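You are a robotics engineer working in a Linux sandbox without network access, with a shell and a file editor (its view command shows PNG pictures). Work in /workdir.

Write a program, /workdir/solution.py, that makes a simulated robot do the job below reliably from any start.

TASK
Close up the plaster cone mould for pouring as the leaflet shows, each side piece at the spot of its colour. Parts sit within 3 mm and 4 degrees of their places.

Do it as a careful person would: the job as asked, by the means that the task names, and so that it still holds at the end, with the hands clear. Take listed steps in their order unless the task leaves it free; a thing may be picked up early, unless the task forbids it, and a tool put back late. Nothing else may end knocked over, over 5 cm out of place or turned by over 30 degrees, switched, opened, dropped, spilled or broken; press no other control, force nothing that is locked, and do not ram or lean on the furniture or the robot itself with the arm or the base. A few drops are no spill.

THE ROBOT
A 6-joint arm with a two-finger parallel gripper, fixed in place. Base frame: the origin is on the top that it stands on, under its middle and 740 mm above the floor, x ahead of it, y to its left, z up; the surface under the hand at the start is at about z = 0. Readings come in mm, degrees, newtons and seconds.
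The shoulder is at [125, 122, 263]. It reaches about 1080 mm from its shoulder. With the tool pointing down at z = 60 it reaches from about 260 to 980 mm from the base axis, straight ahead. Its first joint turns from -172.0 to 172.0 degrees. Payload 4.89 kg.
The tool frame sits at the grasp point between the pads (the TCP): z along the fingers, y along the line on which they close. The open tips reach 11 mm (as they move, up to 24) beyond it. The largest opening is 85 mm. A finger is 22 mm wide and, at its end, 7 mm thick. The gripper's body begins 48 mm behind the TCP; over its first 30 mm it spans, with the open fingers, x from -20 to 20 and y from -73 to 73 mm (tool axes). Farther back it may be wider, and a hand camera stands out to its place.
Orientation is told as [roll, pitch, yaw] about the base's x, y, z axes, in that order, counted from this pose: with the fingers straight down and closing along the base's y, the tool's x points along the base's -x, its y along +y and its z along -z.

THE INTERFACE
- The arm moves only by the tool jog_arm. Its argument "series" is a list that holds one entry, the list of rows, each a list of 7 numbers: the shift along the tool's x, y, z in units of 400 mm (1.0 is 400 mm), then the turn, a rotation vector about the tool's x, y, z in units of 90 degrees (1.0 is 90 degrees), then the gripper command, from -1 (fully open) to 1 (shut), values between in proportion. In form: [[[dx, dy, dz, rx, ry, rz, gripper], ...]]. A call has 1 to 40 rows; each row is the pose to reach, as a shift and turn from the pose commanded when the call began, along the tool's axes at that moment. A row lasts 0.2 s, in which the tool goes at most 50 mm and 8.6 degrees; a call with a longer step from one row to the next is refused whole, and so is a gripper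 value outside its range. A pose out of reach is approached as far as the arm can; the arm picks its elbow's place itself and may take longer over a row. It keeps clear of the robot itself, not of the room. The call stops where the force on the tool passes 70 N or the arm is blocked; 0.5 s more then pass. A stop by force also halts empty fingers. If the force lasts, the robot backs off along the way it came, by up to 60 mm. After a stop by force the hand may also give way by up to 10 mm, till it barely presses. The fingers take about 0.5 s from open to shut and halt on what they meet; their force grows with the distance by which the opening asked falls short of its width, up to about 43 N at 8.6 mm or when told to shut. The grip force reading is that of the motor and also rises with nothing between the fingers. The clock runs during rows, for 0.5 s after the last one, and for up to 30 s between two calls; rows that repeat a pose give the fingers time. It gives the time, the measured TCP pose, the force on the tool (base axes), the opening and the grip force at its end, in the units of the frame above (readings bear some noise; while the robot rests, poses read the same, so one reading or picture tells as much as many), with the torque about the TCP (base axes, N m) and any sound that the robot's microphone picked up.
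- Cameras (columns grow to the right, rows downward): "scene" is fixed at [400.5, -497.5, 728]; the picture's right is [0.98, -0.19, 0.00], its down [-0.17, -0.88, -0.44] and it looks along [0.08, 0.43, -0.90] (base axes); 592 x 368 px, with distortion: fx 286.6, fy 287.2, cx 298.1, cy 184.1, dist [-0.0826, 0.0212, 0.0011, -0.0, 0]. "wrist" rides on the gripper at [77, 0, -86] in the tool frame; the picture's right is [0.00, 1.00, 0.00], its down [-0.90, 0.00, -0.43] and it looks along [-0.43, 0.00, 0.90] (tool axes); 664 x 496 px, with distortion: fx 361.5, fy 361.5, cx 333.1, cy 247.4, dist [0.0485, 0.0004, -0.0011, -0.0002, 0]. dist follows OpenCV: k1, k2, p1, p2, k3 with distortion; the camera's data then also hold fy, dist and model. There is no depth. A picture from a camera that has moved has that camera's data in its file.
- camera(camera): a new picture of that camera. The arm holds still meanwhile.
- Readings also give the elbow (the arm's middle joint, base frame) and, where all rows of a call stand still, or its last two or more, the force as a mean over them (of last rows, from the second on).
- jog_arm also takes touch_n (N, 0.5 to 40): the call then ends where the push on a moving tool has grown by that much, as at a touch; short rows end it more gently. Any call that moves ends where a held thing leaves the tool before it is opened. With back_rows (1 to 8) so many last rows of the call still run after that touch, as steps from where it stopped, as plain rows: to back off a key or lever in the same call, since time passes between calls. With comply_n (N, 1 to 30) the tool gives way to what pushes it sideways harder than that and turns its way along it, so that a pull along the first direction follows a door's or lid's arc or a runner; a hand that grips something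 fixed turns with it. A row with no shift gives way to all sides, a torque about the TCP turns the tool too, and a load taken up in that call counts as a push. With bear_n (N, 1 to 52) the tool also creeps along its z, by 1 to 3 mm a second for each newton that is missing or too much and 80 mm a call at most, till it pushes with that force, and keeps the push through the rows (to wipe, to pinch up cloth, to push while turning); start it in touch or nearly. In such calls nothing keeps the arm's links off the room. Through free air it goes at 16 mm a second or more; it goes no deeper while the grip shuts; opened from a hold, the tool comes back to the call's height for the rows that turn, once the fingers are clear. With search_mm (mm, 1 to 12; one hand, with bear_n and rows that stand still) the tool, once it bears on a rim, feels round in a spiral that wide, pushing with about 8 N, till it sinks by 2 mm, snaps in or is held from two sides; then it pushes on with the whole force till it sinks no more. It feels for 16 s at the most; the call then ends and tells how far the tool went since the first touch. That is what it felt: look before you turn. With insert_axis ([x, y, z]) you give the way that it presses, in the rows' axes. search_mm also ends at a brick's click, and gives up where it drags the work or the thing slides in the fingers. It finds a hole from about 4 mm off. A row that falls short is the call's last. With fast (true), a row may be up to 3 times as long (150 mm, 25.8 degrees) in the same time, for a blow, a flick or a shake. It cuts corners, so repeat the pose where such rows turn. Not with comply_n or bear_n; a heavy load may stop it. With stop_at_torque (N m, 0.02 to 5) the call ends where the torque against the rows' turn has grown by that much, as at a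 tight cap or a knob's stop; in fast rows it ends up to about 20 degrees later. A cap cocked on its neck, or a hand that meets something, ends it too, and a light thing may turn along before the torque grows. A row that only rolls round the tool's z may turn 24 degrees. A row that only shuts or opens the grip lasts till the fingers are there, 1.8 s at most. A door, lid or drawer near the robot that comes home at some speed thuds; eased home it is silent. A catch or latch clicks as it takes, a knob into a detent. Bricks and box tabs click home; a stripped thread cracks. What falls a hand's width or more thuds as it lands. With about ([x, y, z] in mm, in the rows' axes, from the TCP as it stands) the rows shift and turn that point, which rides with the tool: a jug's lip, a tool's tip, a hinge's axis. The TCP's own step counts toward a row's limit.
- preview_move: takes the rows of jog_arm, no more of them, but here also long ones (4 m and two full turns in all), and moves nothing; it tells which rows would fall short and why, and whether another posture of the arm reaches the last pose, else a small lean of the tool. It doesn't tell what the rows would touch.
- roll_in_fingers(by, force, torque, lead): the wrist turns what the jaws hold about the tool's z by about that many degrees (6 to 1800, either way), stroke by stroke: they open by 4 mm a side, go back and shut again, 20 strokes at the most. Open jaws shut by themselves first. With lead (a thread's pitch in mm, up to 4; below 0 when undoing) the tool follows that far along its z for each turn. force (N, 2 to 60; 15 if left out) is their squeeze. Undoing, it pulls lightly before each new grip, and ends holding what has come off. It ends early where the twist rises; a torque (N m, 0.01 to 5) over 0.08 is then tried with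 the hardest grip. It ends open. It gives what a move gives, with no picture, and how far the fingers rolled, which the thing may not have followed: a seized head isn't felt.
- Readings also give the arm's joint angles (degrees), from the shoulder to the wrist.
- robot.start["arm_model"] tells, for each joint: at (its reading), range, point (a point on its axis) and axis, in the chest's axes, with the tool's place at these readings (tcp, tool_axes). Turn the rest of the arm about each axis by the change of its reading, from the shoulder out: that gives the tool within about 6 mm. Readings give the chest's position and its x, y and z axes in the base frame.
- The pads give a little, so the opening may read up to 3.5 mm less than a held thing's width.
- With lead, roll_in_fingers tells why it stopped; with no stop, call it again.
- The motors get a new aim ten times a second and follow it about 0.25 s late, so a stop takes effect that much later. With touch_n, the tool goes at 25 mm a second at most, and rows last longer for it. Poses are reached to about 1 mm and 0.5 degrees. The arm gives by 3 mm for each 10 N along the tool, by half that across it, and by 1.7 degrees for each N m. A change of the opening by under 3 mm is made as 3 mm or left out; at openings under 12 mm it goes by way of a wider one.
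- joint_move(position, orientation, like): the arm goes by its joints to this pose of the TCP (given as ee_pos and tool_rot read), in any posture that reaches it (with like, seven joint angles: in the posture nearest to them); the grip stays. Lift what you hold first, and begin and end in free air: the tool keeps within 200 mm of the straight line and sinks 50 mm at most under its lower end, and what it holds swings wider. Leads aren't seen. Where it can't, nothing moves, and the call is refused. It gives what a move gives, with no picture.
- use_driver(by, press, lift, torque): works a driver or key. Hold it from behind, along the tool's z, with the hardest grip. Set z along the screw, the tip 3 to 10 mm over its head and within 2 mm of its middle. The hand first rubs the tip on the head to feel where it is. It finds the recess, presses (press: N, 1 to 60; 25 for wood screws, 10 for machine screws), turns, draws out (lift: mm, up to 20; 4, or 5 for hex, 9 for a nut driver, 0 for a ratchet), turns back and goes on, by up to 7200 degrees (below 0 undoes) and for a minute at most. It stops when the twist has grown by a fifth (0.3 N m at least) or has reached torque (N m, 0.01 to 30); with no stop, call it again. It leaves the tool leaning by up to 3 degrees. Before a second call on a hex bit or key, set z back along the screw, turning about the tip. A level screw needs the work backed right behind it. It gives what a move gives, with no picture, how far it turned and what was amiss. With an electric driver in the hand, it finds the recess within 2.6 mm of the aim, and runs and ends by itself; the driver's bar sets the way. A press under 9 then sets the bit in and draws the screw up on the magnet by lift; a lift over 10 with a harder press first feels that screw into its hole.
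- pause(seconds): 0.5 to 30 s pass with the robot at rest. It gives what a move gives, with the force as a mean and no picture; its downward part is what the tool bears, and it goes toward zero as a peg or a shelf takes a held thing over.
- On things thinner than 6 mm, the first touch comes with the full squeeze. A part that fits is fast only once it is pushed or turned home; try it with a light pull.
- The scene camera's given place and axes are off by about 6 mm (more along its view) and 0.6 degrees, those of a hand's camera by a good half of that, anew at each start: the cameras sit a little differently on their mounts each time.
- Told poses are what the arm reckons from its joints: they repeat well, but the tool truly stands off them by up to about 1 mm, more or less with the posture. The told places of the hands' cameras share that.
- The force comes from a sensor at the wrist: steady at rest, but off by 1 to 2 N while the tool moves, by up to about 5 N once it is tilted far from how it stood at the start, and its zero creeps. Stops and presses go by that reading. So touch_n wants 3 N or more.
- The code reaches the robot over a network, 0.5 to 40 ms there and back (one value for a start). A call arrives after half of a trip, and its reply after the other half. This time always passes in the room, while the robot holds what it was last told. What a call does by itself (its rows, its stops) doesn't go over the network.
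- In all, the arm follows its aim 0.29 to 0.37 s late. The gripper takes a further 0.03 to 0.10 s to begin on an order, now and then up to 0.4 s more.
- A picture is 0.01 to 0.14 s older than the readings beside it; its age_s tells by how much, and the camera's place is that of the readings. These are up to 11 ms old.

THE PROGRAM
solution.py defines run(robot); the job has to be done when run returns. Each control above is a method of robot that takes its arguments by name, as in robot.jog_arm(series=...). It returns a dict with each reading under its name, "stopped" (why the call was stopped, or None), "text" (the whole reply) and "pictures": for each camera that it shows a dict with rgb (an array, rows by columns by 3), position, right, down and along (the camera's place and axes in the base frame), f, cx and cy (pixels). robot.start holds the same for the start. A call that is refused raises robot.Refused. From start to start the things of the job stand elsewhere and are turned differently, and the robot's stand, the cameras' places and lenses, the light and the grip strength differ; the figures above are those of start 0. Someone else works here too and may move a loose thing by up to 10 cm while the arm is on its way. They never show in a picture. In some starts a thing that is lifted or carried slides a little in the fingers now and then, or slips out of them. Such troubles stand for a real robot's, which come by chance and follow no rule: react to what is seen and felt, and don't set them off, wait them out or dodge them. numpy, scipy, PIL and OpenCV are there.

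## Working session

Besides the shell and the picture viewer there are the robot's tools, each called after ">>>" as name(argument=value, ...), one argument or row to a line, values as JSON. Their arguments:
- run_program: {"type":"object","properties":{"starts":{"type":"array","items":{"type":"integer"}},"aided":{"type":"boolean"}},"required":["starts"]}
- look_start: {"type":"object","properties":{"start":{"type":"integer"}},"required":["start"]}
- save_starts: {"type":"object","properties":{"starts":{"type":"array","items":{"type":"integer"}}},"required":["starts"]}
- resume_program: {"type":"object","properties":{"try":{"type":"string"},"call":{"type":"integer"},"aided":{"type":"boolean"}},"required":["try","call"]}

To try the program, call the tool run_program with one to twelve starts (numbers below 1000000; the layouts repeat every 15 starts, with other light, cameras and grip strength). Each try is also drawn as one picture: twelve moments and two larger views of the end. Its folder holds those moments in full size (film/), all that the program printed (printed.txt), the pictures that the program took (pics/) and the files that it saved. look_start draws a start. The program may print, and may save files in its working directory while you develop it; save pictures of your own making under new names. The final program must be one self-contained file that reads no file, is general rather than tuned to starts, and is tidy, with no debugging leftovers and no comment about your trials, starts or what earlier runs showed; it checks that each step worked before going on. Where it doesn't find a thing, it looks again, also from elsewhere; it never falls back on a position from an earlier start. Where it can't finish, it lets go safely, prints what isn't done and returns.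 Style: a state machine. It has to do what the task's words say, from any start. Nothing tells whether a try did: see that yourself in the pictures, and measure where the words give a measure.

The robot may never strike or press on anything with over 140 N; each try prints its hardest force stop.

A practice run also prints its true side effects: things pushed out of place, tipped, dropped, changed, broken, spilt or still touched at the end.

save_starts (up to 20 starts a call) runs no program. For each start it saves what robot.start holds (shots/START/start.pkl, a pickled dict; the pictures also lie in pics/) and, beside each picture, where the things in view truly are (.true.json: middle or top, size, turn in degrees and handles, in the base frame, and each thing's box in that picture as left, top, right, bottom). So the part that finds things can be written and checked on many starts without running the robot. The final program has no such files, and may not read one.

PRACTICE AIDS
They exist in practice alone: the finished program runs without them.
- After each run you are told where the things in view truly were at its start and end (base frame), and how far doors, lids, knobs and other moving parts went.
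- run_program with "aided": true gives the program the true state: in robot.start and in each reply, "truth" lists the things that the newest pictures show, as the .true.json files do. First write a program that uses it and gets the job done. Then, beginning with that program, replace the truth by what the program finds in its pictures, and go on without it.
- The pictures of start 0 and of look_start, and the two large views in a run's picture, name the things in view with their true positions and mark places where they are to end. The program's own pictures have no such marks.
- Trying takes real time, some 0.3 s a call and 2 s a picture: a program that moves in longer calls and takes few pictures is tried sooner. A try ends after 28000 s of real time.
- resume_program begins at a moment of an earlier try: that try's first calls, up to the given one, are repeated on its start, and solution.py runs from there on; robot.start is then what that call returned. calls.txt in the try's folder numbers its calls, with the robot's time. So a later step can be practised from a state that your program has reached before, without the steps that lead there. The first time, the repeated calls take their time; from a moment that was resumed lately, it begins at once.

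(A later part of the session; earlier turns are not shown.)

>>> run_program(
  starts=[105,106,107,108,109,110,111,112],
  aided=true,
)

```text
start 105: the program ran to its end; ended at 42 s after 33 calls; force stops 0; side effects: none; picture: runs/014_start105/film.png
truly, at the start (base frame, mm): mould foot middle [436.0, -413.0, 18.0], turned -173.0 degrees; mould tip insert middle [771.0, -205.0, 12.0], turned -60.0 degrees; red spotted mould piece middle [269.0, -304.0, 48.0], turned -79.0 degrees; blue spotted mould piece middle [596.0, -445.0, 48.0], turned -45.0 degrees; yellow spotted mould piece middle [690.0, -259.0, 48.0], turned -152.0 degrees; green spotted mould piece middle [290.0, -435.0, 48.0], turned -153.0 degrees; mould hoop middle [91.0, -403.0, 9.0], turned -49.0 degrees; mould cover middle [926.0, -334.0, 18.0], turned -109.0 degrees; pouring funnel middle [602.0, -262.0, 31.0], turned 98.0 degrees; leaflet middle [437.0, -30.0, 133.0], turned 8.0 degrees
truly, at the end (base frame, mm): mould foot middle [436.0, -413.0, 18.0], turned -173.0 degrees; mould tip insert middle [771.0, -205.0, 12.0], turned -60.0 degrees; red spotted mould piece middle [269.0, -304.0, 48.0], turned -79.0 degrees; blue spotted mould piece middle [596.0, -445.0, 48.0], turned -45.0 degrees; yellow spotted mould piece middle [690.0, -259.0, 48.0], turned -152.0 degrees; green spotted mould piece middle [290.0, -435.0, 48.0], turned -153.0 degrees; mould hoop middle [91.0, -403.0, 9.0], turned -49.0 degrees; mould cover middle [926.0, -334.0, 18.0], turned -109.0 degrees; pouring funnel middle [602.0, -262.0, 31.0], turned 98.0 degrees; plaster cone cast middle [870.0, -10.0, 49.0], turned 0.0 degrees; leaflet middle [433.0, -55.0, 133.0], turned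 13.0 degrees; plaster cone cast middle [970.0, 40.0, 49.0], turned 0.0 degrees; drilled block middle [770.0, -435.0, 16.0], turned 0.0 degrees

start 106: the simulator could not run this start; take another

start 107: the program ran to its end; ended at 45 s after 33 calls; force stops 0; side effects: none; picture: runs/014_start107/film.png
truly, at the start (base frame, mm): mould foot middle [564.0, -454.0, 18.0], turned -88.0 degrees; mould tip insert middle [525.0, -270.0, 12.0], turned -100.0 degrees; red spotted mould piece middle [452.0, -306.0, 48.0], turned 114.0 degrees; blue spotted mould piece middle [645.0, -255.0, 48.0], turned -114.0 degrees; yellow spotted mould piece middle [784.0, -253.0, 48.0], turned 91.0 degrees; green spotted mould piece middle [324.0, -389.0, 48.0], turned 132.0 degrees; mould hoop middle [168.0, -430.0, 9.0], turned 127.0 degrees; mould cover middle [932.0, -220.0, 18.0], turned 73.0 degrees; pouring funnel middle [890.0, -434.0, 31.0], turned 138.0 degrees; drilled block middle [770.0, -435.0, 16.0], turned 0.0 degrees; leaflet middle [481.0, -34.0, 133.0], turned -9.0 degrees
truly, at the end (base frame, mm): mould foot middle [564.0, -454.0, 18.0], turned -88.0 degrees; mould tip insert middle [525.0, -270.0, 12.0], turned -100.0 degrees; red spotted mould piece middle [452.0, -306.0, 48.0], turned 114.0 degrees; blue spotted mould piece middle [645.0, -255.0, 48.0], turned -114.0 degrees; yellow spotted mould piece middle [784.0, -253.0, 48.0], turned 91.0 degrees; green spotted mould piece middle [324.0, -389.0, 48.0], turned 132.0 degrees; mould hoop middle [168.0, -430.0, 9.0], turned 127.0 degrees; mould cover middle [932.0, -220.0, 18.0], turned 73.0 degrees; pouring funnel middle [890.0, -434.0, 31.0], turned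 138.0 degrees; plaster cone cast middle [870.0, -10.0, 49.0], turned 0.0 degrees; leaflet middle [481.0, -34.0, 133.0], turned -9.0 degrees; plaster cone cast middle [970.0, 40.0, 49.0], turned 0.0 degrees; drilled block middle [770.0, -435.0, 16.0], turned 0.0 degrees

start 108: the program ran to its end; ended at 47 s after 34 calls; force stops 0; side effects: none; picture: runs/014_start108/film.png
truly, at the start (base frame, mm): mould foot middle [284.0, 296.0, 18.0], turned -84.0 degrees; mould tip insert middle [416.0, 544.0, 12.0], turned 46.0 degrees; red spotted mould piece middle [319.0, 124.0, 48.0], turned -137.0 degrees; blue spotted mould piece middle [310.0, 505.0, 48.0], turned -27.0 degrees; yellow spotted mould piece middle [194.0, 570.0, 48.0], turned -92.0 degrees; green spotted mould piece middle [450.0, 242.0, 48.0], turned 16.0 degrees; mould hoop middle [256.0, -19.0, 9.0], turned 155.0 degrees; mould cover middle [255.0, 760.0, 18.0], turned -51.0 degrees; pouring funnel middle [440.0, 462.0, 31.0], turned -173.0 degrees; leaflet middle [-20.0, 434.0, 133.0], turned 96.0 degrees; drilled block middle [385.0, 670.0, 16.0], turned 90.0 degrees; plaster cone cast middle [-40.0, 770.0, 49.0], turned 90.0 degrees
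truly, at the end (base frame, mm): mould foot middle [284.0, 296.0, 18.0], turned -84.0 degrees; mould tip insert middle [416.0, 544.0, 12.0], turned 46.0 degrees; red spotted mould piece middle [319.0, 124.0, 48.0], turned -137.0 degrees; blue spotted mould piece middle [310.0, 505.0, 48.0], turned -27.0 degrees; yellow spotted mould piece middle [194.0, 570.0, 48.0], turned -92.0 degrees; green spotted mould piece middle [450.0, 242.0, 48.0], turned 16.0 degrees; mould hoop middle [256.0, -19.0, 9.0], turned 155.0 degrees; mould cover middle [255.0, 760.0, 18.0], turned -51.0 degrees; pouring funnel middle [440.0, 462.0, 31.0], turned -173.0 degrees; plaster cone cast middle [-40.0, 770.0, 49.0], turned 90.0 degrees; plaster cone cast middle [-90.0, 870.0, 49.0], turned 90.0 degrees; leaflet middle [-20.0, 434.0, 133.0], turned 96.0 degrees

start 109: the program ran to its end; ended at 43 s after 32 calls; force stops 0; side effects: none; picture: runs/014_start109/film.png
truly, at the start (base frame, mm): mould foot middle [455.0, -359.0, 18.0], turned 4.0 degrees; mould tip insert middle [366.0, -508.0, 12.0], turned 97.0 degrees; red spotted mould piece middle [238.0, -258.0, 48.0], turned 56.0 degrees; blue spotted mould piece middle [658.0, -312.0, 48.0], turned -86.0 degrees; yellow spotted mould piece middle [570.0, -203.0, 48.0], turned -91.0 degrees; green spotted mould piece middle [290.0, -424.0, 48.0], turned -149.0 degrees; mould hoop middle [74.0, -414.0, 9.0], turned 68.0 degrees; mould cover middle [826.0, -319.0, 18.0], turned 139.0 degrees; pouring funnel middle [732.0, -136.0, 31.0], turned 9.0 degrees; plaster cone cast middle [870.0, -10.0, 49.0], turned 0.0 degrees; plaster cone cast middle [970.0, 40.0, 49.0], turned 0.0 degrees; leaflet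 middle [438.0, -44.0, 133.0], turned 6.0 degrees
truly, at the end (base frame, mm): mould foot middle [455.0, -359.0, 18.0], turned 4.0 degrees; mould tip insert middle [366.0, -508.0, 12.0], turned 97.0 degrees; red spotted mould piece middle [238.0, -258.0, 48.0], turned 56.0 degrees; blue spotted mould piece middle [658.0, -312.0, 48.0], turned -86.0 degrees; yellow spotted mould piece middle [570.0, -203.0, 48.0], turned -91.0 degrees; green spotted mould piece middle [290.0, -424.0, 48.0], turned -149.0 degrees; mould hoop middle [74.0, -414.0, 9.0], turned 68.0 degrees; mould cover middle [826.0, -319.0, 18.0], turned 139.0 degrees; pouring funnel middle [732.0, -136.0, 31.0], turned 9.0 degrees; plaster cone cast middle [870.0, -10.0, 49.0], turned 0.0 degrees; leaflet middle [433.0, -68.0, 133.0], turned 11.0 degrees; drilled block middle [770.0, -435.0, 16.0], turned 0.0 degrees; plaster cone cast middle [970.0, 40.0, 49.0], turned 0.0 degrees

start 110: the program crashed; ended at 15 s after 13 calls; force stops 0; side effects: none; picture: runs/014_start110/film.png
truly, at the start (base frame, mm): mould foot middle [454.0, -380.0, 18.0], turned -64.0 degrees; mould tip insert middle [482.0, -204.0, 12.0], turned -106.0 degrees; red spotted mould piece middle [256.0, -241.0, 48.0], turned -60.0 degrees; blue spotted mould piece middle [620.0, -340.0, 48.0], turned 157.0 degrees; yellow spotted mould piece middle [653.0, -248.0, 48.0], turned -129.0 degrees; green spotted mould piece middle [259.0, -448.0, 48.0], turned 166.0 degrees; mould hoop middle [115.0, -341.0, 9.0], turned -67.0 degrees; mould cover middle [661.0, -455.0, 18.0], turned -16.0 degrees; pouring funnel middle [901.0, -343.0, 31.0], turned 22.0 degrees
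truly, at the end (base frame, mm): mould foot middle [454.0, -380.0, 18.0], turned -64.0 degrees; mould tip insert middle [482.0, -204.0, 12.0], turned -106.0 degrees; red spotted mould piece middle [256.0, -241.0, 48.0], turned -60.0 degrees; blue spotted mould piece middle [620.0, -340.0, 48.0], turned 157.0 degrees; yellow spotted mould piece middle [653.0, -248.0, 48.0], turned -129.0 degrees; green spotted mould piece middle [259.0, -448.0, 48.0], turned 166.0 degrees; mould hoop middle [115.0, -341.0, 9.0], turned -67.0 degrees; mould cover middle [661.0, -455.0, 18.0], turned -16.0 degrees; pouring funnel middle [901.0, -343.0, 31.0], turned 22.0 degrees
Traceback (most recent call last):
  File "solution.py", line 616, in run
    L=truth.get('leaflet'); b=bearing(np.array(L['centre'])-arm.shoulder)
                                               ~^^^^^^^^^^
TypeError: 'NoneType' object is not subscriptable

start 111: the program ran to its end; ended at 44 s after 33 calls; force stops 0; side effects: none; picture: runs/014_start111/film.png
truly, at the start (base frame, mm): mould foot middle [555.0, -29.0, 18.0], turned 57.0 degrees; mould tip insert middle [641.0, 171.0, 12.0], turned -93.0 degrees; red spotted mould piece middle [343.0, -91.0, 48.0], turned 130.0 degrees; blue spotted mould piece middle [734.0, 96.0, 48.0], turned 2.0 degrees; yellow spotted mould piece middle [616.0, 247.0, 48.0], turned 77.0 degrees; green spotted mould piece middle [465.0, -192.0, 48.0], turned 22.0 degrees; mould hoop middle [297.0, -267.0, 9.0], turned 29.0 degrees; mould cover middle [803.0, 412.0, 18.0], turned 97.0 degrees; pouring funnel middle [906.0, 196.0, 31.0], turned 19.0 degrees; leaflet middle [412.0, 328.0, 133.0], turned 46.0 degrees
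truly, at the end (base frame, mm): mould foot middle [555.0, -29.0, 18.0], turned 57.0 degrees; mould tip insert middle [641.0, 171.0, 12.0], turned -93.0 degrees; red spotted mould piece middle [343.0, -91.0, 48.0], turned 130.0 degrees; blue spotted mould piece middle [734.0, 96.0, 48.0], turned 2.0 degrees; yellow spotted mould piece middle [616.0, 247.0, 48.0], turned 77.0 degrees; green spotted mould piece middle [465.0, -192.0, 48.0], turned 22.0 degrees; mould hoop middle [297.0, -267.0, 9.0], turned 29.0 degrees; mould cover middle [803.0, 412.0, 18.0], turned 97.0 degrees; pouring funnel middle [906.0, 196.0, 31.0], turned 19.0 degrees; leaflet middle [412.0, 328.0, 133.0], turned 46.0 degrees; plaster cone cast middle [587.0, 573.0, 49.0], turned 45.0 degrees; plaster cone cast middle [622.0, 679.0, 49.0], turned 45.0 degrees; drilled block middle [817.0, 201.0, 16.0], turned 45.0 degrees

start 112: the program ran to its end; ended at 44 s after 33 calls; force stops 0; side effects: none; picture: runs/014_start112/film.png
truly, at the start (base frame, mm): mould foot middle [486.0, -350.0, 18.0], turned -84.0 degrees; mould tip insert middle [436.0, -213.0, 12.0], turned -155.0 degrees; red spotted mould piece middle [337.0, -186.0, 48.0], turned 118.0 degrees; blue spotted mould piece middle [690.0, -232.0, 48.0], turned -136.0 degrees; yellow spotted mould piece middle [549.0, -179.0, 48.0], turned 29.0 degrees; green spotted mould piece middle [314.0, -443.0, 48.0], turned 59.0 degrees; mould hoop middle [185.0, -270.0, 9.0], turned 70.0 degrees; mould cover middle [802.0, -273.0, 18.0], turned -112.0 degrees; pouring funnel middle [665.0, -368.0, 31.0], turned 64.0 degrees; leaflet middle [496.0, 2.0, 133.0], turned -1.0 degrees
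truly, at the end (base frame, mm): mould foot middle [486.0, -350.0, 18.0], turned -84.0 degrees; mould tip insert middle [436.0, -213.0, 12.0], turned -155.0 degrees; red spotted mould piece middle [337.0, -186.0, 48.0], turned 118.0 degrees; blue spotted mould piece middle [690.0, -232.0, 48.0], turned -136.0 degrees; yellow spotted mould piece middle [549.0, -179.0, 48.0], turned 29.0 degrees; green spotted mould piece middle [314.0, -443.0, 48.0], turned 59.0 degrees; mould hoop middle [185.0, -270.0, 9.0], turned 70.0 degrees; mould cover middle [802.0, -273.0, 18.0], turned -112.0 degrees; pouring funnel middle [665.0, -368.0, 31.0], turned 64.0 degrees; plaster cone cast middle [870.0, 40.0, 49.0], turned 0.0 degrees; leaflet middle [496.0, 2.0, 133.0], turned -1.0 degrees; plaster cone cast middle [970.0, 90.0, 49.0], turned 0.0 degrees
```

>>> run_program(
  starts=[113,114,115,116,117,118,119],
  aided=true,
)

```text
start 113: the program ran to its end; ended at 43 s after 33 calls; force stops 0; side effects: none; picture: runs/015_start113/film.png
truly, at the start (base frame, mm): mould foot middle [428.0, -369.0, 18.0], turned -4.0 degrees; mould tip insert middle [282.0, -430.0, 12.0], turned 127.0 degrees; red spotted mould piece middle [202.0, -233.0, 48.0], turned -156.0 degrees; blue spotted mould piece middle [591.0, -384.0, 48.0], turned -70.0 degrees; yellow spotted mould piece middle [536.0, -200.0, 48.0], turned 36.0 degrees; green spotted mould piece middle [207.0, -471.0, 48.0], turned 58.0 degrees; mould hoop middle [67.0, -419.0, 9.0], turned 93.0 degrees; mould cover middle [743.0, -301.0, 18.0], turned 66.0 degrees; pouring funnel middle [752.0, -512.0, 31.0], turned 58.0 degrees; leaflet middle [467.0, -34.0, 133.0], turned -6.0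 degrees; plaster cone cast middle [820.0, -10.0, 49.0], turned 0.0 degrees
truly, at the end (base frame, mm): mould foot middle [428.0, -369.0, 18.0], turned -4.0 degrees; mould tip insert middle [282.0, -430.0, 12.0], turned 127.0 degrees; red spotted mould piece middle [202.0, -233.0, 48.0], turned -156.0 degrees; blue spotted mould piece middle [591.0, -384.0, 48.0], turned -70.0 degrees; yellow spotted mould piece middle [536.0, -200.0, 48.0], turned 36.0 degrees; green spotted mould piece middle [207.0, -471.0, 48.0], turned 58.0 degrees; mould hoop middle [67.0, -419.0, 9.0], turned 93.0 degrees; mould cover middle [743.0, -301.0, 18.0], turned 66.0 degrees; pouring funnel middle [752.0, -512.0, 31.0], turned 58.0 degrees; plaster cone cast middle [820.0, -10.0, 49.0], turned 0.0 degrees; leaflet middle [477.0, -45.0, 133.0], turned -4.0 degrees; plaster cone cast middle [920.0, 40.0, 49.0], turned 0.0 degrees; drilled block middle [720.0, -435.0, 16.0], turned 0.0 degrees

start 114: the program ran to its end; ended at 43 s after 33 calls; force stops 0; side effects: none; picture: runs/015_start114/film.png
truly, at the start (base frame, mm): mould foot middle [524.0, -239.0, 18.0], turned -100.0 degrees; mould tip insert middle [461.0, -456.0, 12.0], turned -119.0 degrees; red spotted mould piece middle [307.0, -326.0, 48.0], turned -108.0 degrees; blue spotted mould piece middle [573.0, -389.0, 48.0], turned -77.0 degrees; yellow spotted mould piece middle [676.0, -322.0, 48.0], turned 160.0 degrees; green spotted mould piece middle [386.0, -436.0, 48.0], turned 160.0 degrees; mould hoop middle [141.0, -330.0, 9.0], turned 64.0 degrees; mould cover middle [900.0, -158.0, 18.0], turned -83.0 degrees; pouring funnel middle [606.0, -483.0, 31.0], turned 124.0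 degrees; leaflet middle [450.0, 4.0, 133.0], turned 0.0 degrees
truly, at the end (base frame, mm): mould foot middle [524.0, -239.0, 18.0], turned -100.0 degrees; mould tip insert middle [461.0, -456.0, 12.0], turned -119.0 degrees; red spotted mould piece middle [307.0, -326.0, 48.0], turned -108.0 degrees; blue spotted mould piece middle [573.0, -389.0, 48.0], turned -77.0 degrees; yellow spotted mould piece middle [676.0, -322.0, 48.0], turned 160.0 degrees; green spotted mould piece middle [386.0, -436.0, 48.0], turned 160.0 degrees; mould hoop middle [141.0, -330.0, 9.0], turned 64.0 degrees; mould cover middle [900.0, -158.0, 18.0], turned -83.0 degrees; pouring funnel middle [606.0, -483.0, 31.0], turned 124.0 degrees; plaster cone cast middle [870.0, 40.0, 49.0], turned 0.0 degrees; leaflet middle [480.0, -18.0, 133.0], turned 3.0 degrees; plaster cone cast middle [970.0, 90.0, 49.0], turned 0.0 degrees

start 115: the program ran to its end; ended at 45 s after 33 calls; force stops 0; side effects: none; picture: runs/015_start115/film.png
truly, at the start (base frame, mm): mould foot middle [510.0, -300.0, 18.0], turned 74.0 degrees; mould tip insert middle [551.0, -492.0, 12.0], turned -29.0 degrees; red spotted mould piece middle [343.0, -276.0, 48.0], turned 37.0 degrees; blue spotted mould piece middle [659.0, -460.0, 48.0], turned -124.0 degrees; yellow spotted mould piece middle [669.0, -221.0, 48.0], turned -121.0 degrees; green spotted mould piece middle [465.0, -451.0, 48.0], turned -11.0 degrees; mould hoop middle [101.0, -331.0, 9.0], turned -62.0 degrees; mould cover middle [889.0, -231.0, 18.0], turned 66.0 degrees; pouring funnel middle [856.0, -406.0, 31.0], turned 82.0 degrees; leaflet middle [463.0, -54.0, 133.0], turned 5.0 degrees; drilled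 block middle [805.0, -418.0, 16.0], turned 19.0 degrees
truly, at the end (base frame, mm): mould foot middle [510.0, -300.0, 18.0], turned 74.0 degrees; mould tip insert middle [551.0, -492.0, 12.0], turned -29.0 degrees; red spotted mould piece middle [343.0, -276.0, 48.0], turned 37.0 degrees; blue spotted mould piece middle [659.0, -460.0, 48.0], turned -124.0 degrees; yellow spotted mould piece middle [669.0, -221.0, 48.0], turned -121.0 degrees; green spotted mould piece middle [465.0, -451.0, 48.0], turned -11.0 degrees; mould hoop middle [101.0, -331.0, 9.0], turned -62.0 degrees; mould cover middle [889.0, -231.0, 18.0], turned 66.0 degrees; pouring funnel middle [856.0, -406.0, 31.0], turned 82.0 degrees; plaster cone cast middle [870.0, -10.0, 49.0], turned 0.0 degrees; leaflet middle [466.0, -64.0, 133.0], turned 7.0 degrees; drilled block middle [805.0, -418.0, 16.0], turned 19.0 degrees; plaster cone cast middle [970.0, 40.0, 49.0], turned 0.0 degrees

start 116: the program ran to its end; ended at 44 s after 33 calls; force stops 0; side effects: none; picture: runs/015_start116/film.png
truly, at the start (base frame, mm): mould foot middle [437.0, -337.0, 18.0], turned -173.0 degrees; mould tip insert middle [740.0, -204.0, 12.0], turned 72.0 degrees; red spotted mould piece middle [397.0, -161.0, 48.0], turned 114.0 degrees; blue spotted mould piece middle [525.0, -171.0, 48.0], turned -144.0 degrees; yellow spotted mould piece middle [726.0, -79.0, 48.0], turned 145.0 degrees; green spotted mould piece middle [226.0, -226.0, 48.0], turned -84.0 degrees; mould hoop middle [150.0, -379.0, 9.0], turned -49.0 degrees; mould cover middle [858.0, -205.0, 18.0], turned 141.0 degrees; pouring funnel middle [633.0, -345.0, 31.0], turned -108.0 degrees; leaflet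 middle [450.0, 15.0, 133.0], turned -7.0 degrees; drilled block middle [770.0, -385.0, 16.0], turned 0.0 degrees
truly, at the end (base frame, mm): mould foot middle [437.0, -337.0, 18.0], turned -173.0 degrees; mould tip insert middle [740.0, -204.0, 12.0], turned 72.0 degrees; red spotted mould piece middle [397.0, -161.0, 48.0], turned 114.0 degrees; blue spotted mould piece middle [525.0, -171.0, 48.0], turned -144.0 degrees; yellow spotted mould piece middle [726.0, -79.0, 48.0], turned 145.0 degrees; green spotted mould piece middle [226.0, -226.0, 48.0], turned -84.0 degrees; mould hoop middle [150.0, -379.0, 9.0], turned -49.0 degrees; mould cover middle [858.0, -205.0, 18.0], turned 141.0 degrees; pouring funnel middle [633.0, -345.0, 31.0], turned -108.0 degrees; plaster cone cast middle [870.0, 40.0, 49.0], turned 0.0 degrees; leaflet middle [468.0, 4.0, 133.0], turned -6.0 degrees; plaster cone cast middle [970.0, 90.0, 49.0], turned 0.0 degrees

start 117: the program ran to its end; ended at 45 s after 33 calls; force stops 0; side effects: none; picture: runs/015_start117/film.png
truly, at the start (base frame, mm): mould foot middle [484.0, -378.0, 18.0], turned 179.0 degrees; mould tip insert middle [447.0, -242.0, 12.0], turned 129.0 degrees; red spotted mould piece middle [323.0, -206.0, 48.0], turned 67.0 degrees; blue spotted mould piece middle [682.0, -333.0, 48.0], turned -13.0 degrees; yellow spotted mould piece middle [735.0, -106.0, 48.0], turned 156.0 degrees; green spotted mould piece middle [279.0, -381.0, 48.0], turned -56.0 degrees; mould hoop middle [106.0, -311.0, 9.0], turned 159.0 degrees; mould cover middle [914.0, -382.0, 18.0], turned 166.0 degrees; pouring funnel middle [707.0, -457.0, 31.0], turned -153.0 degrees; plaster cone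 cast middle [870.0, 40.0, 49.0], turned 0.0 degrees; plaster cone cast middle [970.0, 90.0, 49.0], turned 0.0 degrees; leaflet middle [459.0, -13.0, 133.0], turned 1.0 degrees
truly, at the end (base frame, mm): mould foot middle [484.0, -378.0, 18.0], turned 179.0 degrees; mould tip insert middle [447.0, -242.0, 12.0], turned 129.0 degrees; red spotted mould piece middle [323.0, -206.0, 48.0], turned 67.0 degrees; blue spotted mould piece middle [682.0, -333.0, 48.0], turned -13.0 degrees; yellow spotted mould piece middle [735.0, -106.0, 48.0], turned 156.0 degrees; green spotted mould piece middle [279.0, -381.0, 48.0], turned -56.0 degrees; mould hoop middle [106.0, -311.0, 9.0], turned 159.0 degrees; mould cover middle [914.0, -382.0, 18.0], turned 166.0 degrees; pouring funnel middle [707.0, -457.0, 31.0], turned -153.0 degrees; plaster cone cast middle [870.0, 40.0, 49.0], turned 0.0 degrees; leaflet middle [477.0, -36.0, 133.0], turned 5.0 degrees; plaster cone cast middle [970.0, 90.0, 49.0], turned 0.0 degrees; drilled block middle [770.0, -385.0, 16.0], turned 0.0 degrees

start 118: the program ran to its end; ended at 48 s after 34 calls; force stops 0; side effects: none; picture: runs/015_start118/film.png
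truly, at the start (base frame, mm): mould foot middle [271.0, 472.0, 18.0], turned 101.0 degrees; mould tip insert middle [427.0, 518.0, 12.0], turned 20.0 degrees; red spotted mould piece middle [232.0, 265.0, 48.0], turned 177.0 degrees; blue spotted mould piece middle [307.0, 664.0, 48.0], turned 36.0 degrees; yellow spotted mould piece middle [226.0, 637.0, 48.0], turned -83.0 degrees; green spotted mould piece middle [336.0, 244.0, 48.0], turned 33.0 degrees; mould hoop middle [357.0, 45.0, 9.0], turned 71.0 degrees; mould cover middle [185.0, 800.0, 18.0], turned -99.0 degrees; pouring funnel middle [442.0, 702.0, 17.0], turned -178.0 degrees; leaflet middle [-4.0, 454.0, 133.0], turned 107.0 degrees
truly, at the end (base frame, mm): mould foot middle [271.0, 472.0, 18.0], turned 101.0 degrees; mould tip insert middle [427.0, 518.0, 12.0], turned 20.0 degrees; red spotted mould piece middle [232.0, 265.0, 48.0], turned 177.0 degrees; blue spotted mould piece middle [307.0, 664.0, 48.0], turned 36.0 degrees; yellow spotted mould piece middle [226.0, 637.0, 48.0], turned -83.0 degrees; green spotted mould piece middle [336.0, 244.0, 48.0], turned 33.0 degrees; mould hoop middle [357.0, 45.0, 9.0], turned 71.0 degrees; mould cover middle [185.0, 800.0, 18.0], turned -99.0 degrees; pouring funnel middle [442.0, 702.0, 17.0], turned -178.0 degrees; leaflet middle [-4.0, 454.0, 133.0], turned 107.0 degrees; plaster cone cast middle [-40.0, 870.0, 49.0], turned 90.0 degrees; plaster cone cast middle [-90.0, 970.0, 49.0], turned 90.0 degrees

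start 119: the program ran to its end; ended at 45 s after 33 calls; force stops 0; side effects: none; picture: runs/015_start119/film.png
truly, at the start (base frame, mm): mould foot middle [476.0, -355.0, 18.0], turned 94.0 degrees; mould tip insert middle [241.0, -408.0, 12.0], turned -4.0 degrees; red spotted mould piece middle [274.0, -262.0, 48.0], turned -129.0 degrees; blue spotted mould piece middle [627.0, -353.0, 48.0], turned -137.0 degrees; yellow spotted mould piece middle [650.0, -205.0, 48.0], turned -54.0 degrees; green spotted mould piece middle [313.0, -418.0, 48.0], turned 63.0 degrees; mould hoop middle [102.0, -355.0, 9.0], turned -145.0 degrees; mould cover middle [889.0, -336.0, 18.0], turned -42.0 degrees; pouring funnel middle [741.0, -263.0, 31.0], turned -134.0 degrees; leaflet middle [454.0, -32.0, 133.0], turned 7.0 degrees
truly, at the end (base frame, mm): mould foot middle [476.0, -355.0, 18.0], turned 94.0 degrees; mould tip insert middle [241.0, -408.0, 12.0], turned -4.0 degrees; red spotted mould piece middle [274.0, -262.0, 48.0], turned -129.0 degrees; blue spotted mould piece middle [627.0, -353.0, 48.0], turned -137.0 degrees; yellow spotted mould piece middle [650.0, -205.0, 48.0], turned -54.0 degrees; green spotted mould piece middle [313.0, -418.0, 48.0], turned 63.0 degrees; mould hoop middle [102.0, -355.0, 9.0], turned -145.0 degrees; mould cover middle [889.0, -336.0, 18.0], turned -42.0 degrees; pouring funnel middle [741.0, -263.0, 31.0], turned -134.0 degrees; plaster cone cast middle [870.0, -10.0, 49.0], turned 0.0 degrees; leaflet middle [457.0, -50.0, 133.0], turned 11.0 degrees; plaster cone cast middle [970.0, 40.0, 49.0], turned 0.0 degrees; drilled block middle [770.0, -435.0, 16.0], turned 0.0 degrees
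```

```bash
cd /workdir && ls -la . src dev && wc -l src/*.py && cat src/00_head.py src/10_geometry.py src/20_mesh.py
```

```text
.:
total 64
drwxr-xr-x  8 agent agent  4096 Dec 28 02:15 .
drwxr-xr-x 22 root  root   4096 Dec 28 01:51 ..
drwxr-xr-x  3 agent agent  4096 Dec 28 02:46 dev
drwxr-xr-x  2 agent agent  4096 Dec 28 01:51 pics
drwxr-xr-x 36 agent agent  4096 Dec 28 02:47 runs
drwxr-xr-x 17 agent agent  4096 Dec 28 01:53 shots
-rw-r--r--  1 agent agent 28847 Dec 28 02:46 solution.py
drwxr-xr-x  2 agent agent  4096 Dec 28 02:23 src
drwxr-xr-x  3 agent agent  4096 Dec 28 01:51 start0

dev:
total 192
drwxr-xr-x 3 agent agent 4096 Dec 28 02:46 .
drwxr-xr-x 8 agent agent 4096 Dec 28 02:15 ..
-rw-r--r-- 1 agent agent 2352 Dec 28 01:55 base.py
-rw-r--r-- 1 agent agent 3333 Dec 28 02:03 cal0.py
-rw-r--r-- 1 agent agent 3334 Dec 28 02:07 cal0b.py
-rw-r--r-- 1 agent agent 3333 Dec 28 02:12 cal0c.py
-rw-r--r-- 1 agent agent 3333 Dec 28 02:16 cal0d.py
-rw-r--r-- 1 agent agent 1399 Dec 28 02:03 cal1.py
-rw-r--r-- 1 agent agent 1403 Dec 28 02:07 cal1b.py
-rw-r--r-- 1 agent agent  882 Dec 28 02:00 crop.py
-rw-r--r-- 1 agent agent  476 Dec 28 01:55 ex1.py
-rw-r--r-- 1 agent agent 1639 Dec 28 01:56 ex2.py
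-rw-r--r-- 1 agent agent 1356 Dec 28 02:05 ex3.py
-rw-r--r-- 1 agent agent 1072 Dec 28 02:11 ex4.py
-rw-r--r-- 1 agent agent  457 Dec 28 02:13 ex5.py
-rw-r--r-- 1 agent agent  712 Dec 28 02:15 ex6.py
drwxr-xr-x 2 agent agent 4096 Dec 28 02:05 img
-rw-r--r-- 1 agent agent 7025 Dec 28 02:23 job1.py
-rw-r--r-- 1 agent agent 2048 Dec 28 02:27 job2.py
-rw-r--r-- 1 agent agent  797 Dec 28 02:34 job3.py
-rw-r--r-- 1 agent agent 2792 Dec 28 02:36 job4.py
-rw-r--r-- 1 agent agent 1251 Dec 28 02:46 job5.py
-rw-r--r-- 1 agent agent  772 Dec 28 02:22 lib.py
-rw-r--r-- 1 agent agent  176 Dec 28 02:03 m0.npy
-rw-r--r-- 1 agent agent  176 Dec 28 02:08 m13.npy
-rw-r--r-- 1 agent agent  658 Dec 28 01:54 mont.py
-rw-r--r-- 1 agent agent  176 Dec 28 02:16 mz.npy
-rw-r--r-- 1 agent agent  458 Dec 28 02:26 ov.py
-rw-r--r-- 1 agent agent  561 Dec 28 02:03 r1.py
-rw-r--r-- 1 agent agent  727 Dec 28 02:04 r2.py
-rw-r--r-- 1 agent agent 2565 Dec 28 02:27 sf.py
-rw-r--r-- 1 agent agent 5028 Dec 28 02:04 shapefit.py
-rw-r--r-- 1 agent agent 2361 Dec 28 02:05 shapefit2.py
-rw-r--r-- 1 agent agent 1737 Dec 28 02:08 shapefit3.py
-rw-r--r-- 1 agent agent  561 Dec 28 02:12 shapefit4.py
-rw-r--r-- 1 agent agent 5169 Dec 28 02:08 shapefitb.py
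-rw-r--r-- 1 agent agent 5029 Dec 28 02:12 shapefitc.py
-rw-r--r-- 1 agent agent 5038 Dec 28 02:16 shapefitd.py
-rw-r--r-- 1 agent agent  564 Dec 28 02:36 slips.py
-rw-r--r-- 1 agent agent  781 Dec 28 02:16 t6.py
-rw-r--r-- 1 agent agent  857 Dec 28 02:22 t7.py
-rw-r--r-- 1 agent agent  348 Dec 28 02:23 t8.py
-rw-r--r-- 1 agent agent 1223 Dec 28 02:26 t9.py

src:
total 56
drwxr-xr-x 2 agent agent 4096 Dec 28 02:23 .
drwxr-xr-x 8 agent agent 4096 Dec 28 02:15 ..
-rw-r--r-- 1 agent agent  186 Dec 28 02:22 00_head.py
-rw-r--r-- 1 agent agent 1477 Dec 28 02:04 10_geometry.py
-rw-r--r-- 1 agent agent 5018 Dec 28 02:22 20_mesh.py
-rw-r--r-- 1 agent agent 4612 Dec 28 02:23 30_things.py
-rw-r--r-- 1 agent agent 1724 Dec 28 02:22 40_hand.py
-rw-r--r-- 1 agent agent 8259 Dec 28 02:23 50_view.py
-rw-r--r-- 1 agent agent 6320 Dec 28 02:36 70_arm.py
   10 src/00_head.py
   63 src/10_geometry.py
  102 src/20_mesh.py
  105 src/30_things.py
   37 src/40_hand.py
  163 src/50_view.py
  123 src/70_arm.py
  603 total
import functools
import itertools
import math

import cv2
import numpy as np
from scipy import ndimage
from scipy.spatial import ConvexHull
from scipy.spatial.transform import Rotation

# ---------------------------------------------------------------- geometry

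X, Y, Z = np.eye(3)


def unit(v):
    v = np.asarray(v, float)
    return v / np.maximum(np.linalg.norm(v, axis=-1, keepdims=True), 1e-12)


def turn(rotvec):
    """Rotation matrix of a rotation vector in degrees."""
    return cv2.Rodrigues(np.radians(np.asarray(rotvec, float)))[0]


def rotvec_of(matrix):
    return Rotation.from_matrix(matrix[:3, :3]).as_rotvec(degrees=True)


def frame(at=(0, 0, 0), axes=None):
    pose = np.eye(4)
    pose[:3, 3] = at
    if axes is not None:
        pose[:3, :3] = axes
    return pose


def inverse(pose):
    return frame(-pose[:3, :3].T @ pose[:3, 3], pose[:3, :3].T)


def carry(pose, points):
    return np.asarray(points, float) @ pose[:3, :3].T + pose[:3, 3]


def shifted(pose, by):
    return frame(pose[:3, 3] + by, pose[:3, :3])


def heading(degrees):
    return np.array([math.cos(math.radians(degrees)), math.sin(math.radians(degrees)), 0.0])


def bearing(v):
    return math.degrees(math.atan2(v[1], v[0]))


def angle_between(a, b):
    return math.degrees(math.acos(np.clip(unit(a) @ unit(b), -1, 1)))


def wrapped(degrees):
    return (degrees + 180) % 360 - 180


def rotation_onto(a, b):
    """The least rotation that takes direction a to direction b."""
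    axis = np.cross(a, b)
    if np.linalg.norm(axis) < 1e-9:
        axis = np.cross(a, X if abs(unit(a)[0]) < 0.9 else Y)
    return turn(unit(axis) * angle_between(a, b))


# ---------------------------------------------------------------- meshes

class Mesh:
    """Triangles of a solid, with sample points on the edges that a picture can show."""

    def __init__(self):
        self.vertices = np.zeros((0, 3))
        self.faces = []
        self.face_tones = []

    def add(self, points, faces, tone):
        first = len(self.vertices)
        self.vertices = np.vstack([self.vertices, np.reshape(points, (-1, 3))])
        self.faces += [[first + i for i in face] for face in faces]
        self.face_tones += [tone] * len(faces)
        return self

    def sweep(self, grid, tone, full_turn=True):
        """grid[i][j]: point j of a closed profile (up outside, down inside) at station i."""
        n, m = np.shape(grid)[:2]
        faces = [[i * m + j, (i + 1) % n * m + j, (i + 1) % n * m + (j + 1) % m, i * m + (j + 1) % m]
                 for i in range(n if full_turn else n - 1) for j in range(m)]
        if not full_turn:
            for j in range(m // 2 - 1):
                quad = [j, j + 1, m - 2 - j, m - 1 - j]
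                faces += [quad, [(n - 1) * m + k for k in quad[::-1]]]
        return self.add(grid, faces, tone)

    def lathe(self, profile, tone, sides=40):
        swell = 2 / (1 + math.cos(math.pi / sides))
        return self.sweep([[heading(360 * i / sides) * r * swell + Z * z for r, z in profile]
                           for i in range(sides)], tone)

    def box(self, low, high, tone):
        corners = list(itertools.product(*zip(low, high)))
        faces = [[0, 1, 3, 2], [4, 6, 7, 5], [0, 4, 5, 1], [2, 3, 7, 6], [0, 2, 6, 4], [1, 5, 7, 3]]
        return self.add(corners, faces, tone)

    def spot(self, middle, normal, radius, tone):
        axes = rotation_onto(Z, normal)
        rim = [middle + axes @ (heading(15 * i) * radius * 1.004 + 0.1 * Z) for i in range(24)]
        return self.add(rim, [list(range(24))], tone)

    def finish(self, spacing=2.5):
        v = self.vertices
        normals = unit([np.cross(v[f], v[np.roll(f, -1)]).sum(axis=0) for f in self.faces])
        fans = [(f[0], f[k], f[k + 1], i) for i, f in enumerate(self.faces) for k in range(1, len(f) - 1)]
        fans = np.array(fans)
        self.triangles = v[fans[:, :3]]
        self.normals = normals[fans[:, 3]]
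        self.tones = np.array(self.face_tones)[fans[:, 3]]
        neighbours = {}
        for i, face in enumerate(self.faces):
            for a, b in zip(face, np.roll(face, -1)):
                neighbours.setdefault((min(a, b), max(a, b)), []).append(i)
        samples = []
        for (a, b), sides in neighbours.items():
            length = np.linalg.norm(v[b] - v[a])
            bend = angle_between(normals[sides[0]], normals[sides[-1]]) if len(sides) > 1 else 180
            if bend > 0.5 and length > 0.5:
                n = max(1, round(length / spacing))
                samples += [(a, b, sides[0], sides[-1], (k + 0.5) / n, length / n, bend > 25) for k in range(n)]
        a, b, left, right, part, self.lengths, crease = np.array(samples).T
        a, b, left, right = (k.astype(int) for k in (a, b, left, right))
        self.sample_at = (a, b, part[:, None])
        self.points = v[a] + (v[b] - v[a]) * part[:, None]
        self.tangents = unit(v[b] - v[a])
        self.sides = normals[left], normals[right]
        self.crease = crease > 0
        self.painted = left == right
        self.middle = (v.min(axis=0) + v.max(axis=0)) / 2
        self.radius = np.linalg.norm(v - self.middle, axis=1).max()
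        return self

    def cast(self, eye, points):
        """For the rays from eye through points: the triangle met first (or -1) and how far
        along the way to the point that is."""
        front = np.flatnonzero(((eye - self.triangles[:, 0]) * self.normals).sum(axis=1) > 1e-3)
        a, b, c = (self.triangles[front] - eye).transpose(1, 0, 2)
        volume = (a * np.cross(b, c)).sum(axis=1)[:, None]
        volume[np.abs(volume) < 1e-6] = -1e-6
        rays = points - eye
        u, v, w = (rays @ (np.cross(p, q) / volume).T for p, q in ((b, c), (c, a), (a, b)))
        nearness = np.where((u >= 0) & (v >= 0) & (w >= 0), u + v + w, 0)
        if not nearness.size:
            return np.full(len(points), -1), np.full(len(points), np.inf)
        best = nearness.argmax(axis=1)
        nearest = nearness[np.arange(len(points)), best]
        return np.where(nearest > 0, front[best], -1), 1 / np.maximum(nearest, 1e-9)

    def hides(self, eye, points, slack=0.7):
        way = np.linalg.norm(points - eye, axis=1)
        return self.cast(eye, points)[1] < 1 - slack / way

    def visible_edges(self, eye):
        """Indices of the samples on creases and on the silhouette, as seen from eye."""
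        towards = unit(eye - self.points)
        left, right = ((towards * side).sum(axis=1) for side in self.sides)
        shown = np.flatnonzero(self.crease & (np.maximum(left, right) > 0.08) | (left * right < 0))
        return shown[~self.hides(eye, self.points[shown])]
```

```bash
cd /workdir && cat src/30_things.py src/40_hand.py
```

```text
# ---------------------------------------------------------------- the things on the table

WHITE, RED, BLUE, YELLOW, GREEN, SALMON, DARK, GREY, BROWN = range(9)
SPOT_ORDER = (RED, BLUE, YELLOW, GREEN)             # anticlockwise round the foot
SECTORS = (-14, 96, 192, 264, 346)                  # where the side pieces part, degrees
DIRECTIONS = unit([heading(a) * math.cos(math.radians(e)) + Z * math.sin(math.radians(e))
                   for a in range(0, 360, 15) for e in range(-90, 91, 15)])


def octagon(half, z):
    short = half * (1.2 * math.sqrt(2) - 1)
    return [turn(Z * 90 * q) @ corner for q in range(4) for corner in ([half, short, z], [short, half, z])]


def cone_radius(z):
    """Radius of the cavity at height z of a side piece."""
    return 6.5 + (z - 16.5) * 0.3516


def foot_mesh():
    mesh = Mesh().box((-84.7, -84.7, 0), (84.7, 84.7, 14), DARK)
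    rim = [(68, 14), (68, 36), (53, 36), (50.8, 33), (50.8, 28)]
    mesh.sweep([[[half * x, half * y, z] for half, z in rim]
                for x, y in ((1, -1), (1, 1), (-1, 1), (-1, -1))], WHITE)
    mesh.sweep([[ray * r + Z * z for r, z in ((60 / abs(ray).max(), 27), (60 / abs(ray).max(), 28),
                                              (15.52, 28), (15.52, 20), (0.1, 20), (0.1, 15))]
                for ray in map(heading, range(0, 360, 9))], WHITE)
    for q, tone in enumerate(SPOT_ORDER):
        mesh.spot(heading(45 + 90 * q) * 85 + Z * 36, Z, 6.75, tone)
    return mesh


def piece_mesh(q):
    first, last = (math.radians(a - 90 * q) for a in SECTORS[q:q + 2])
    gap, steps = 0.35, np.arange(13) / 4
    outer, inner = [], []
    for z, half, radius in ((0, 48, 15.9), (3, 50, 15.9), (16.49, 50, 15.9), (16.5, 50, 0), (50, 50, 0),
                            (50.01, 47, 0), (79.5, 47, 0), (95, 44.35, 0)):
        radius = radius or cone_radius(z)
        corners = np.array([[half, half * math.tan(first) + gap, z], *octagon(half, z)[:2],
                            [half / math.tan(last) + gap, half, z]])
        outer.append(np.stack([np.interp(steps, range(4), c) for c in corners.T], axis=1))
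        angles = np.degrees(np.linspace(first + gap / radius, last - gap / radius, 13))
        inner.append([heading(a) * radius + Z * z for a in angles])
    grid = np.array(outer + inner[::-1]).transpose(1, 0, 2) @ turn(Z * 90 * q).T
    outward = heading(45 + 90 * q)
    return (Mesh().sweep(grid, WHITE, full_turn=False)
            .spot(outward * 43.65 + Z * 95, Z, 7.45, SPOT_ORDER[q])
            .spot(outward * 60 + Z * 28, outward, 9, SPOT_ORDER[q]))


def hoop_mesh():
    wall = [octagon(50.9, 0), octagon(50.9, 18), octagon(47.7, 18), octagon(47.7, 0)]
    return (Mesh().sweep(np.array(wall).transpose(1, 0, 2), GREY)
            .box((50.9, -8, 1.5), (77.7, 8, 18), DARK).box((-77.7, -8, 1.5), (-50.9, 8, 18), DARK))


def insert_mesh():
    return Mesh().lathe([(15, 0), (15, 24), (6.3, 24), (1, 8), (1, 0)], SALMON)


def cover_mesh():
    return Mesh().lathe([(30, 0), (31, 6), (44, 6), (44, 17), (43, 18), (22, 18), (22, 35), (21, 36),
                         (10, 36), (8.5, 34), (8.5, 0)], WHITE)


def funnel_mesh():
    return Mesh().lathe([(6.2, 0), (7.9, 6), (7.9, 22), (11.3, 24), (28, 52), (29, 62), (25.9, 62),
                         (25.6, 51.5), (4.4, 23), (4.4, 0)], BLUE)


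def block_mesh():
    return Mesh().box((-35, -35, 0), (35, 35, 32), BROWN)


def cast_mesh():
    return Mesh().lathe([(33.5, 0), (0.5, 97), (0.1, 97), (0.1, 0)], WHITE)


def leaflet_mesh():
    board = [(-96, 5), (-94, 3.8), (56, 263.8), (54, 265)]
    return Mesh().sweep([[[x, y, z] for y, z in board] for x in (-210, 210)], WHITE, full_turn=False)


class Thing:
    """A rigid thing: its shape, its pose once it has been seen and, for a part of the mould,
    its seat in the foot's frame. period is the least turn about z that leaves it alike."""

    def __init__(self, name, mesh, period, seat=None, spacing=2.5, unseen=()):
        self.name, self.mesh, self.period = name, mesh.finish(spacing), period
        self.seat = None if seat is None else frame(Z * seat)
        self.pose = None
        self.corners = np.vstack([mesh.vertices, np.reshape(unseen, (-1, 3))])
        self.corners = self.corners[ConvexHull(self.corners).vertices]
        self.support = (self.corners @ DIRECTIONS.T).max(axis=0)

    @property
    def middle(self):
        return carry(self.pose, self.mesh.middle)

    def distance(self, points):
        """How far points are from its convex hull, at least."""
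        return (carry(inverse(self.pose), points) @ DIRECTIONS.T - self.support).max(axis=-1)


# ---------------------------------------------------------------- the shape of the hand

FULL_OPENING = 85.1


def tip_reach(opening):
    """How far the fingertips stand beyond the TCP."""
    return math.sqrt(57.5 ** 2 - (opening / 2 - 5.7) ** 2) - 33.2


@functools.lru_cache(maxsize=None)
def finger_mesh(opening):
    """The fingers as they hide things from the camera, with a little to spare."""
    mesh, half, tip = Mesh(), opening / 2, tip_reach(opening)
    for side in (1, -1):
        for wide, low, high, back, front in ((12.5, half - 1, half + 9, tip - 40, tip + 1.5),
                                             (11, half + 7, half + 19, tip - 50, tip - 6),
                                             (21, half - 3, half + 24, -70, tip - 36),
                                             (21, min(half - 3, 8), 80, -70, tip - 48)):
            low, high = sorted((side * low, side * high))
            mesh.box((-wide, low, back), (wide, high, front), DARK)
    return mesh.finish(50)


def hand_balls(opening):
    """Balls (x, y, z, radius) in the tool frame that cover fingers, gripper and camera."""
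    half, tip = opening / 2, tip_reach(opening)
    balls = [(0, 0, -100, 42), (0, 0, -140, 45), (0, 0, -190, 48), (0, 0, -242, 62),
             (85, 0, -108, 38), (45, 0, -115, 30), (0, 0, -70, 25)]
    for side in (1, -1):
        balls += [(x, side * (half + 4), tip - back, 4) for x in (-7, 0, 7) for back in (4, 12, 22, 32)]
        balls += [(0, side * (half + 11), tip - back, 8) for back in (16, 28)]
        balls += [(x, side * (half + 11), tip - 48, 12) for x in (-8, 8)]
        balls += [(0, side * (half / 2 + 32), -58, 21), (0, side * 28, -68, 22)]
    return np.array(balls, float)
```

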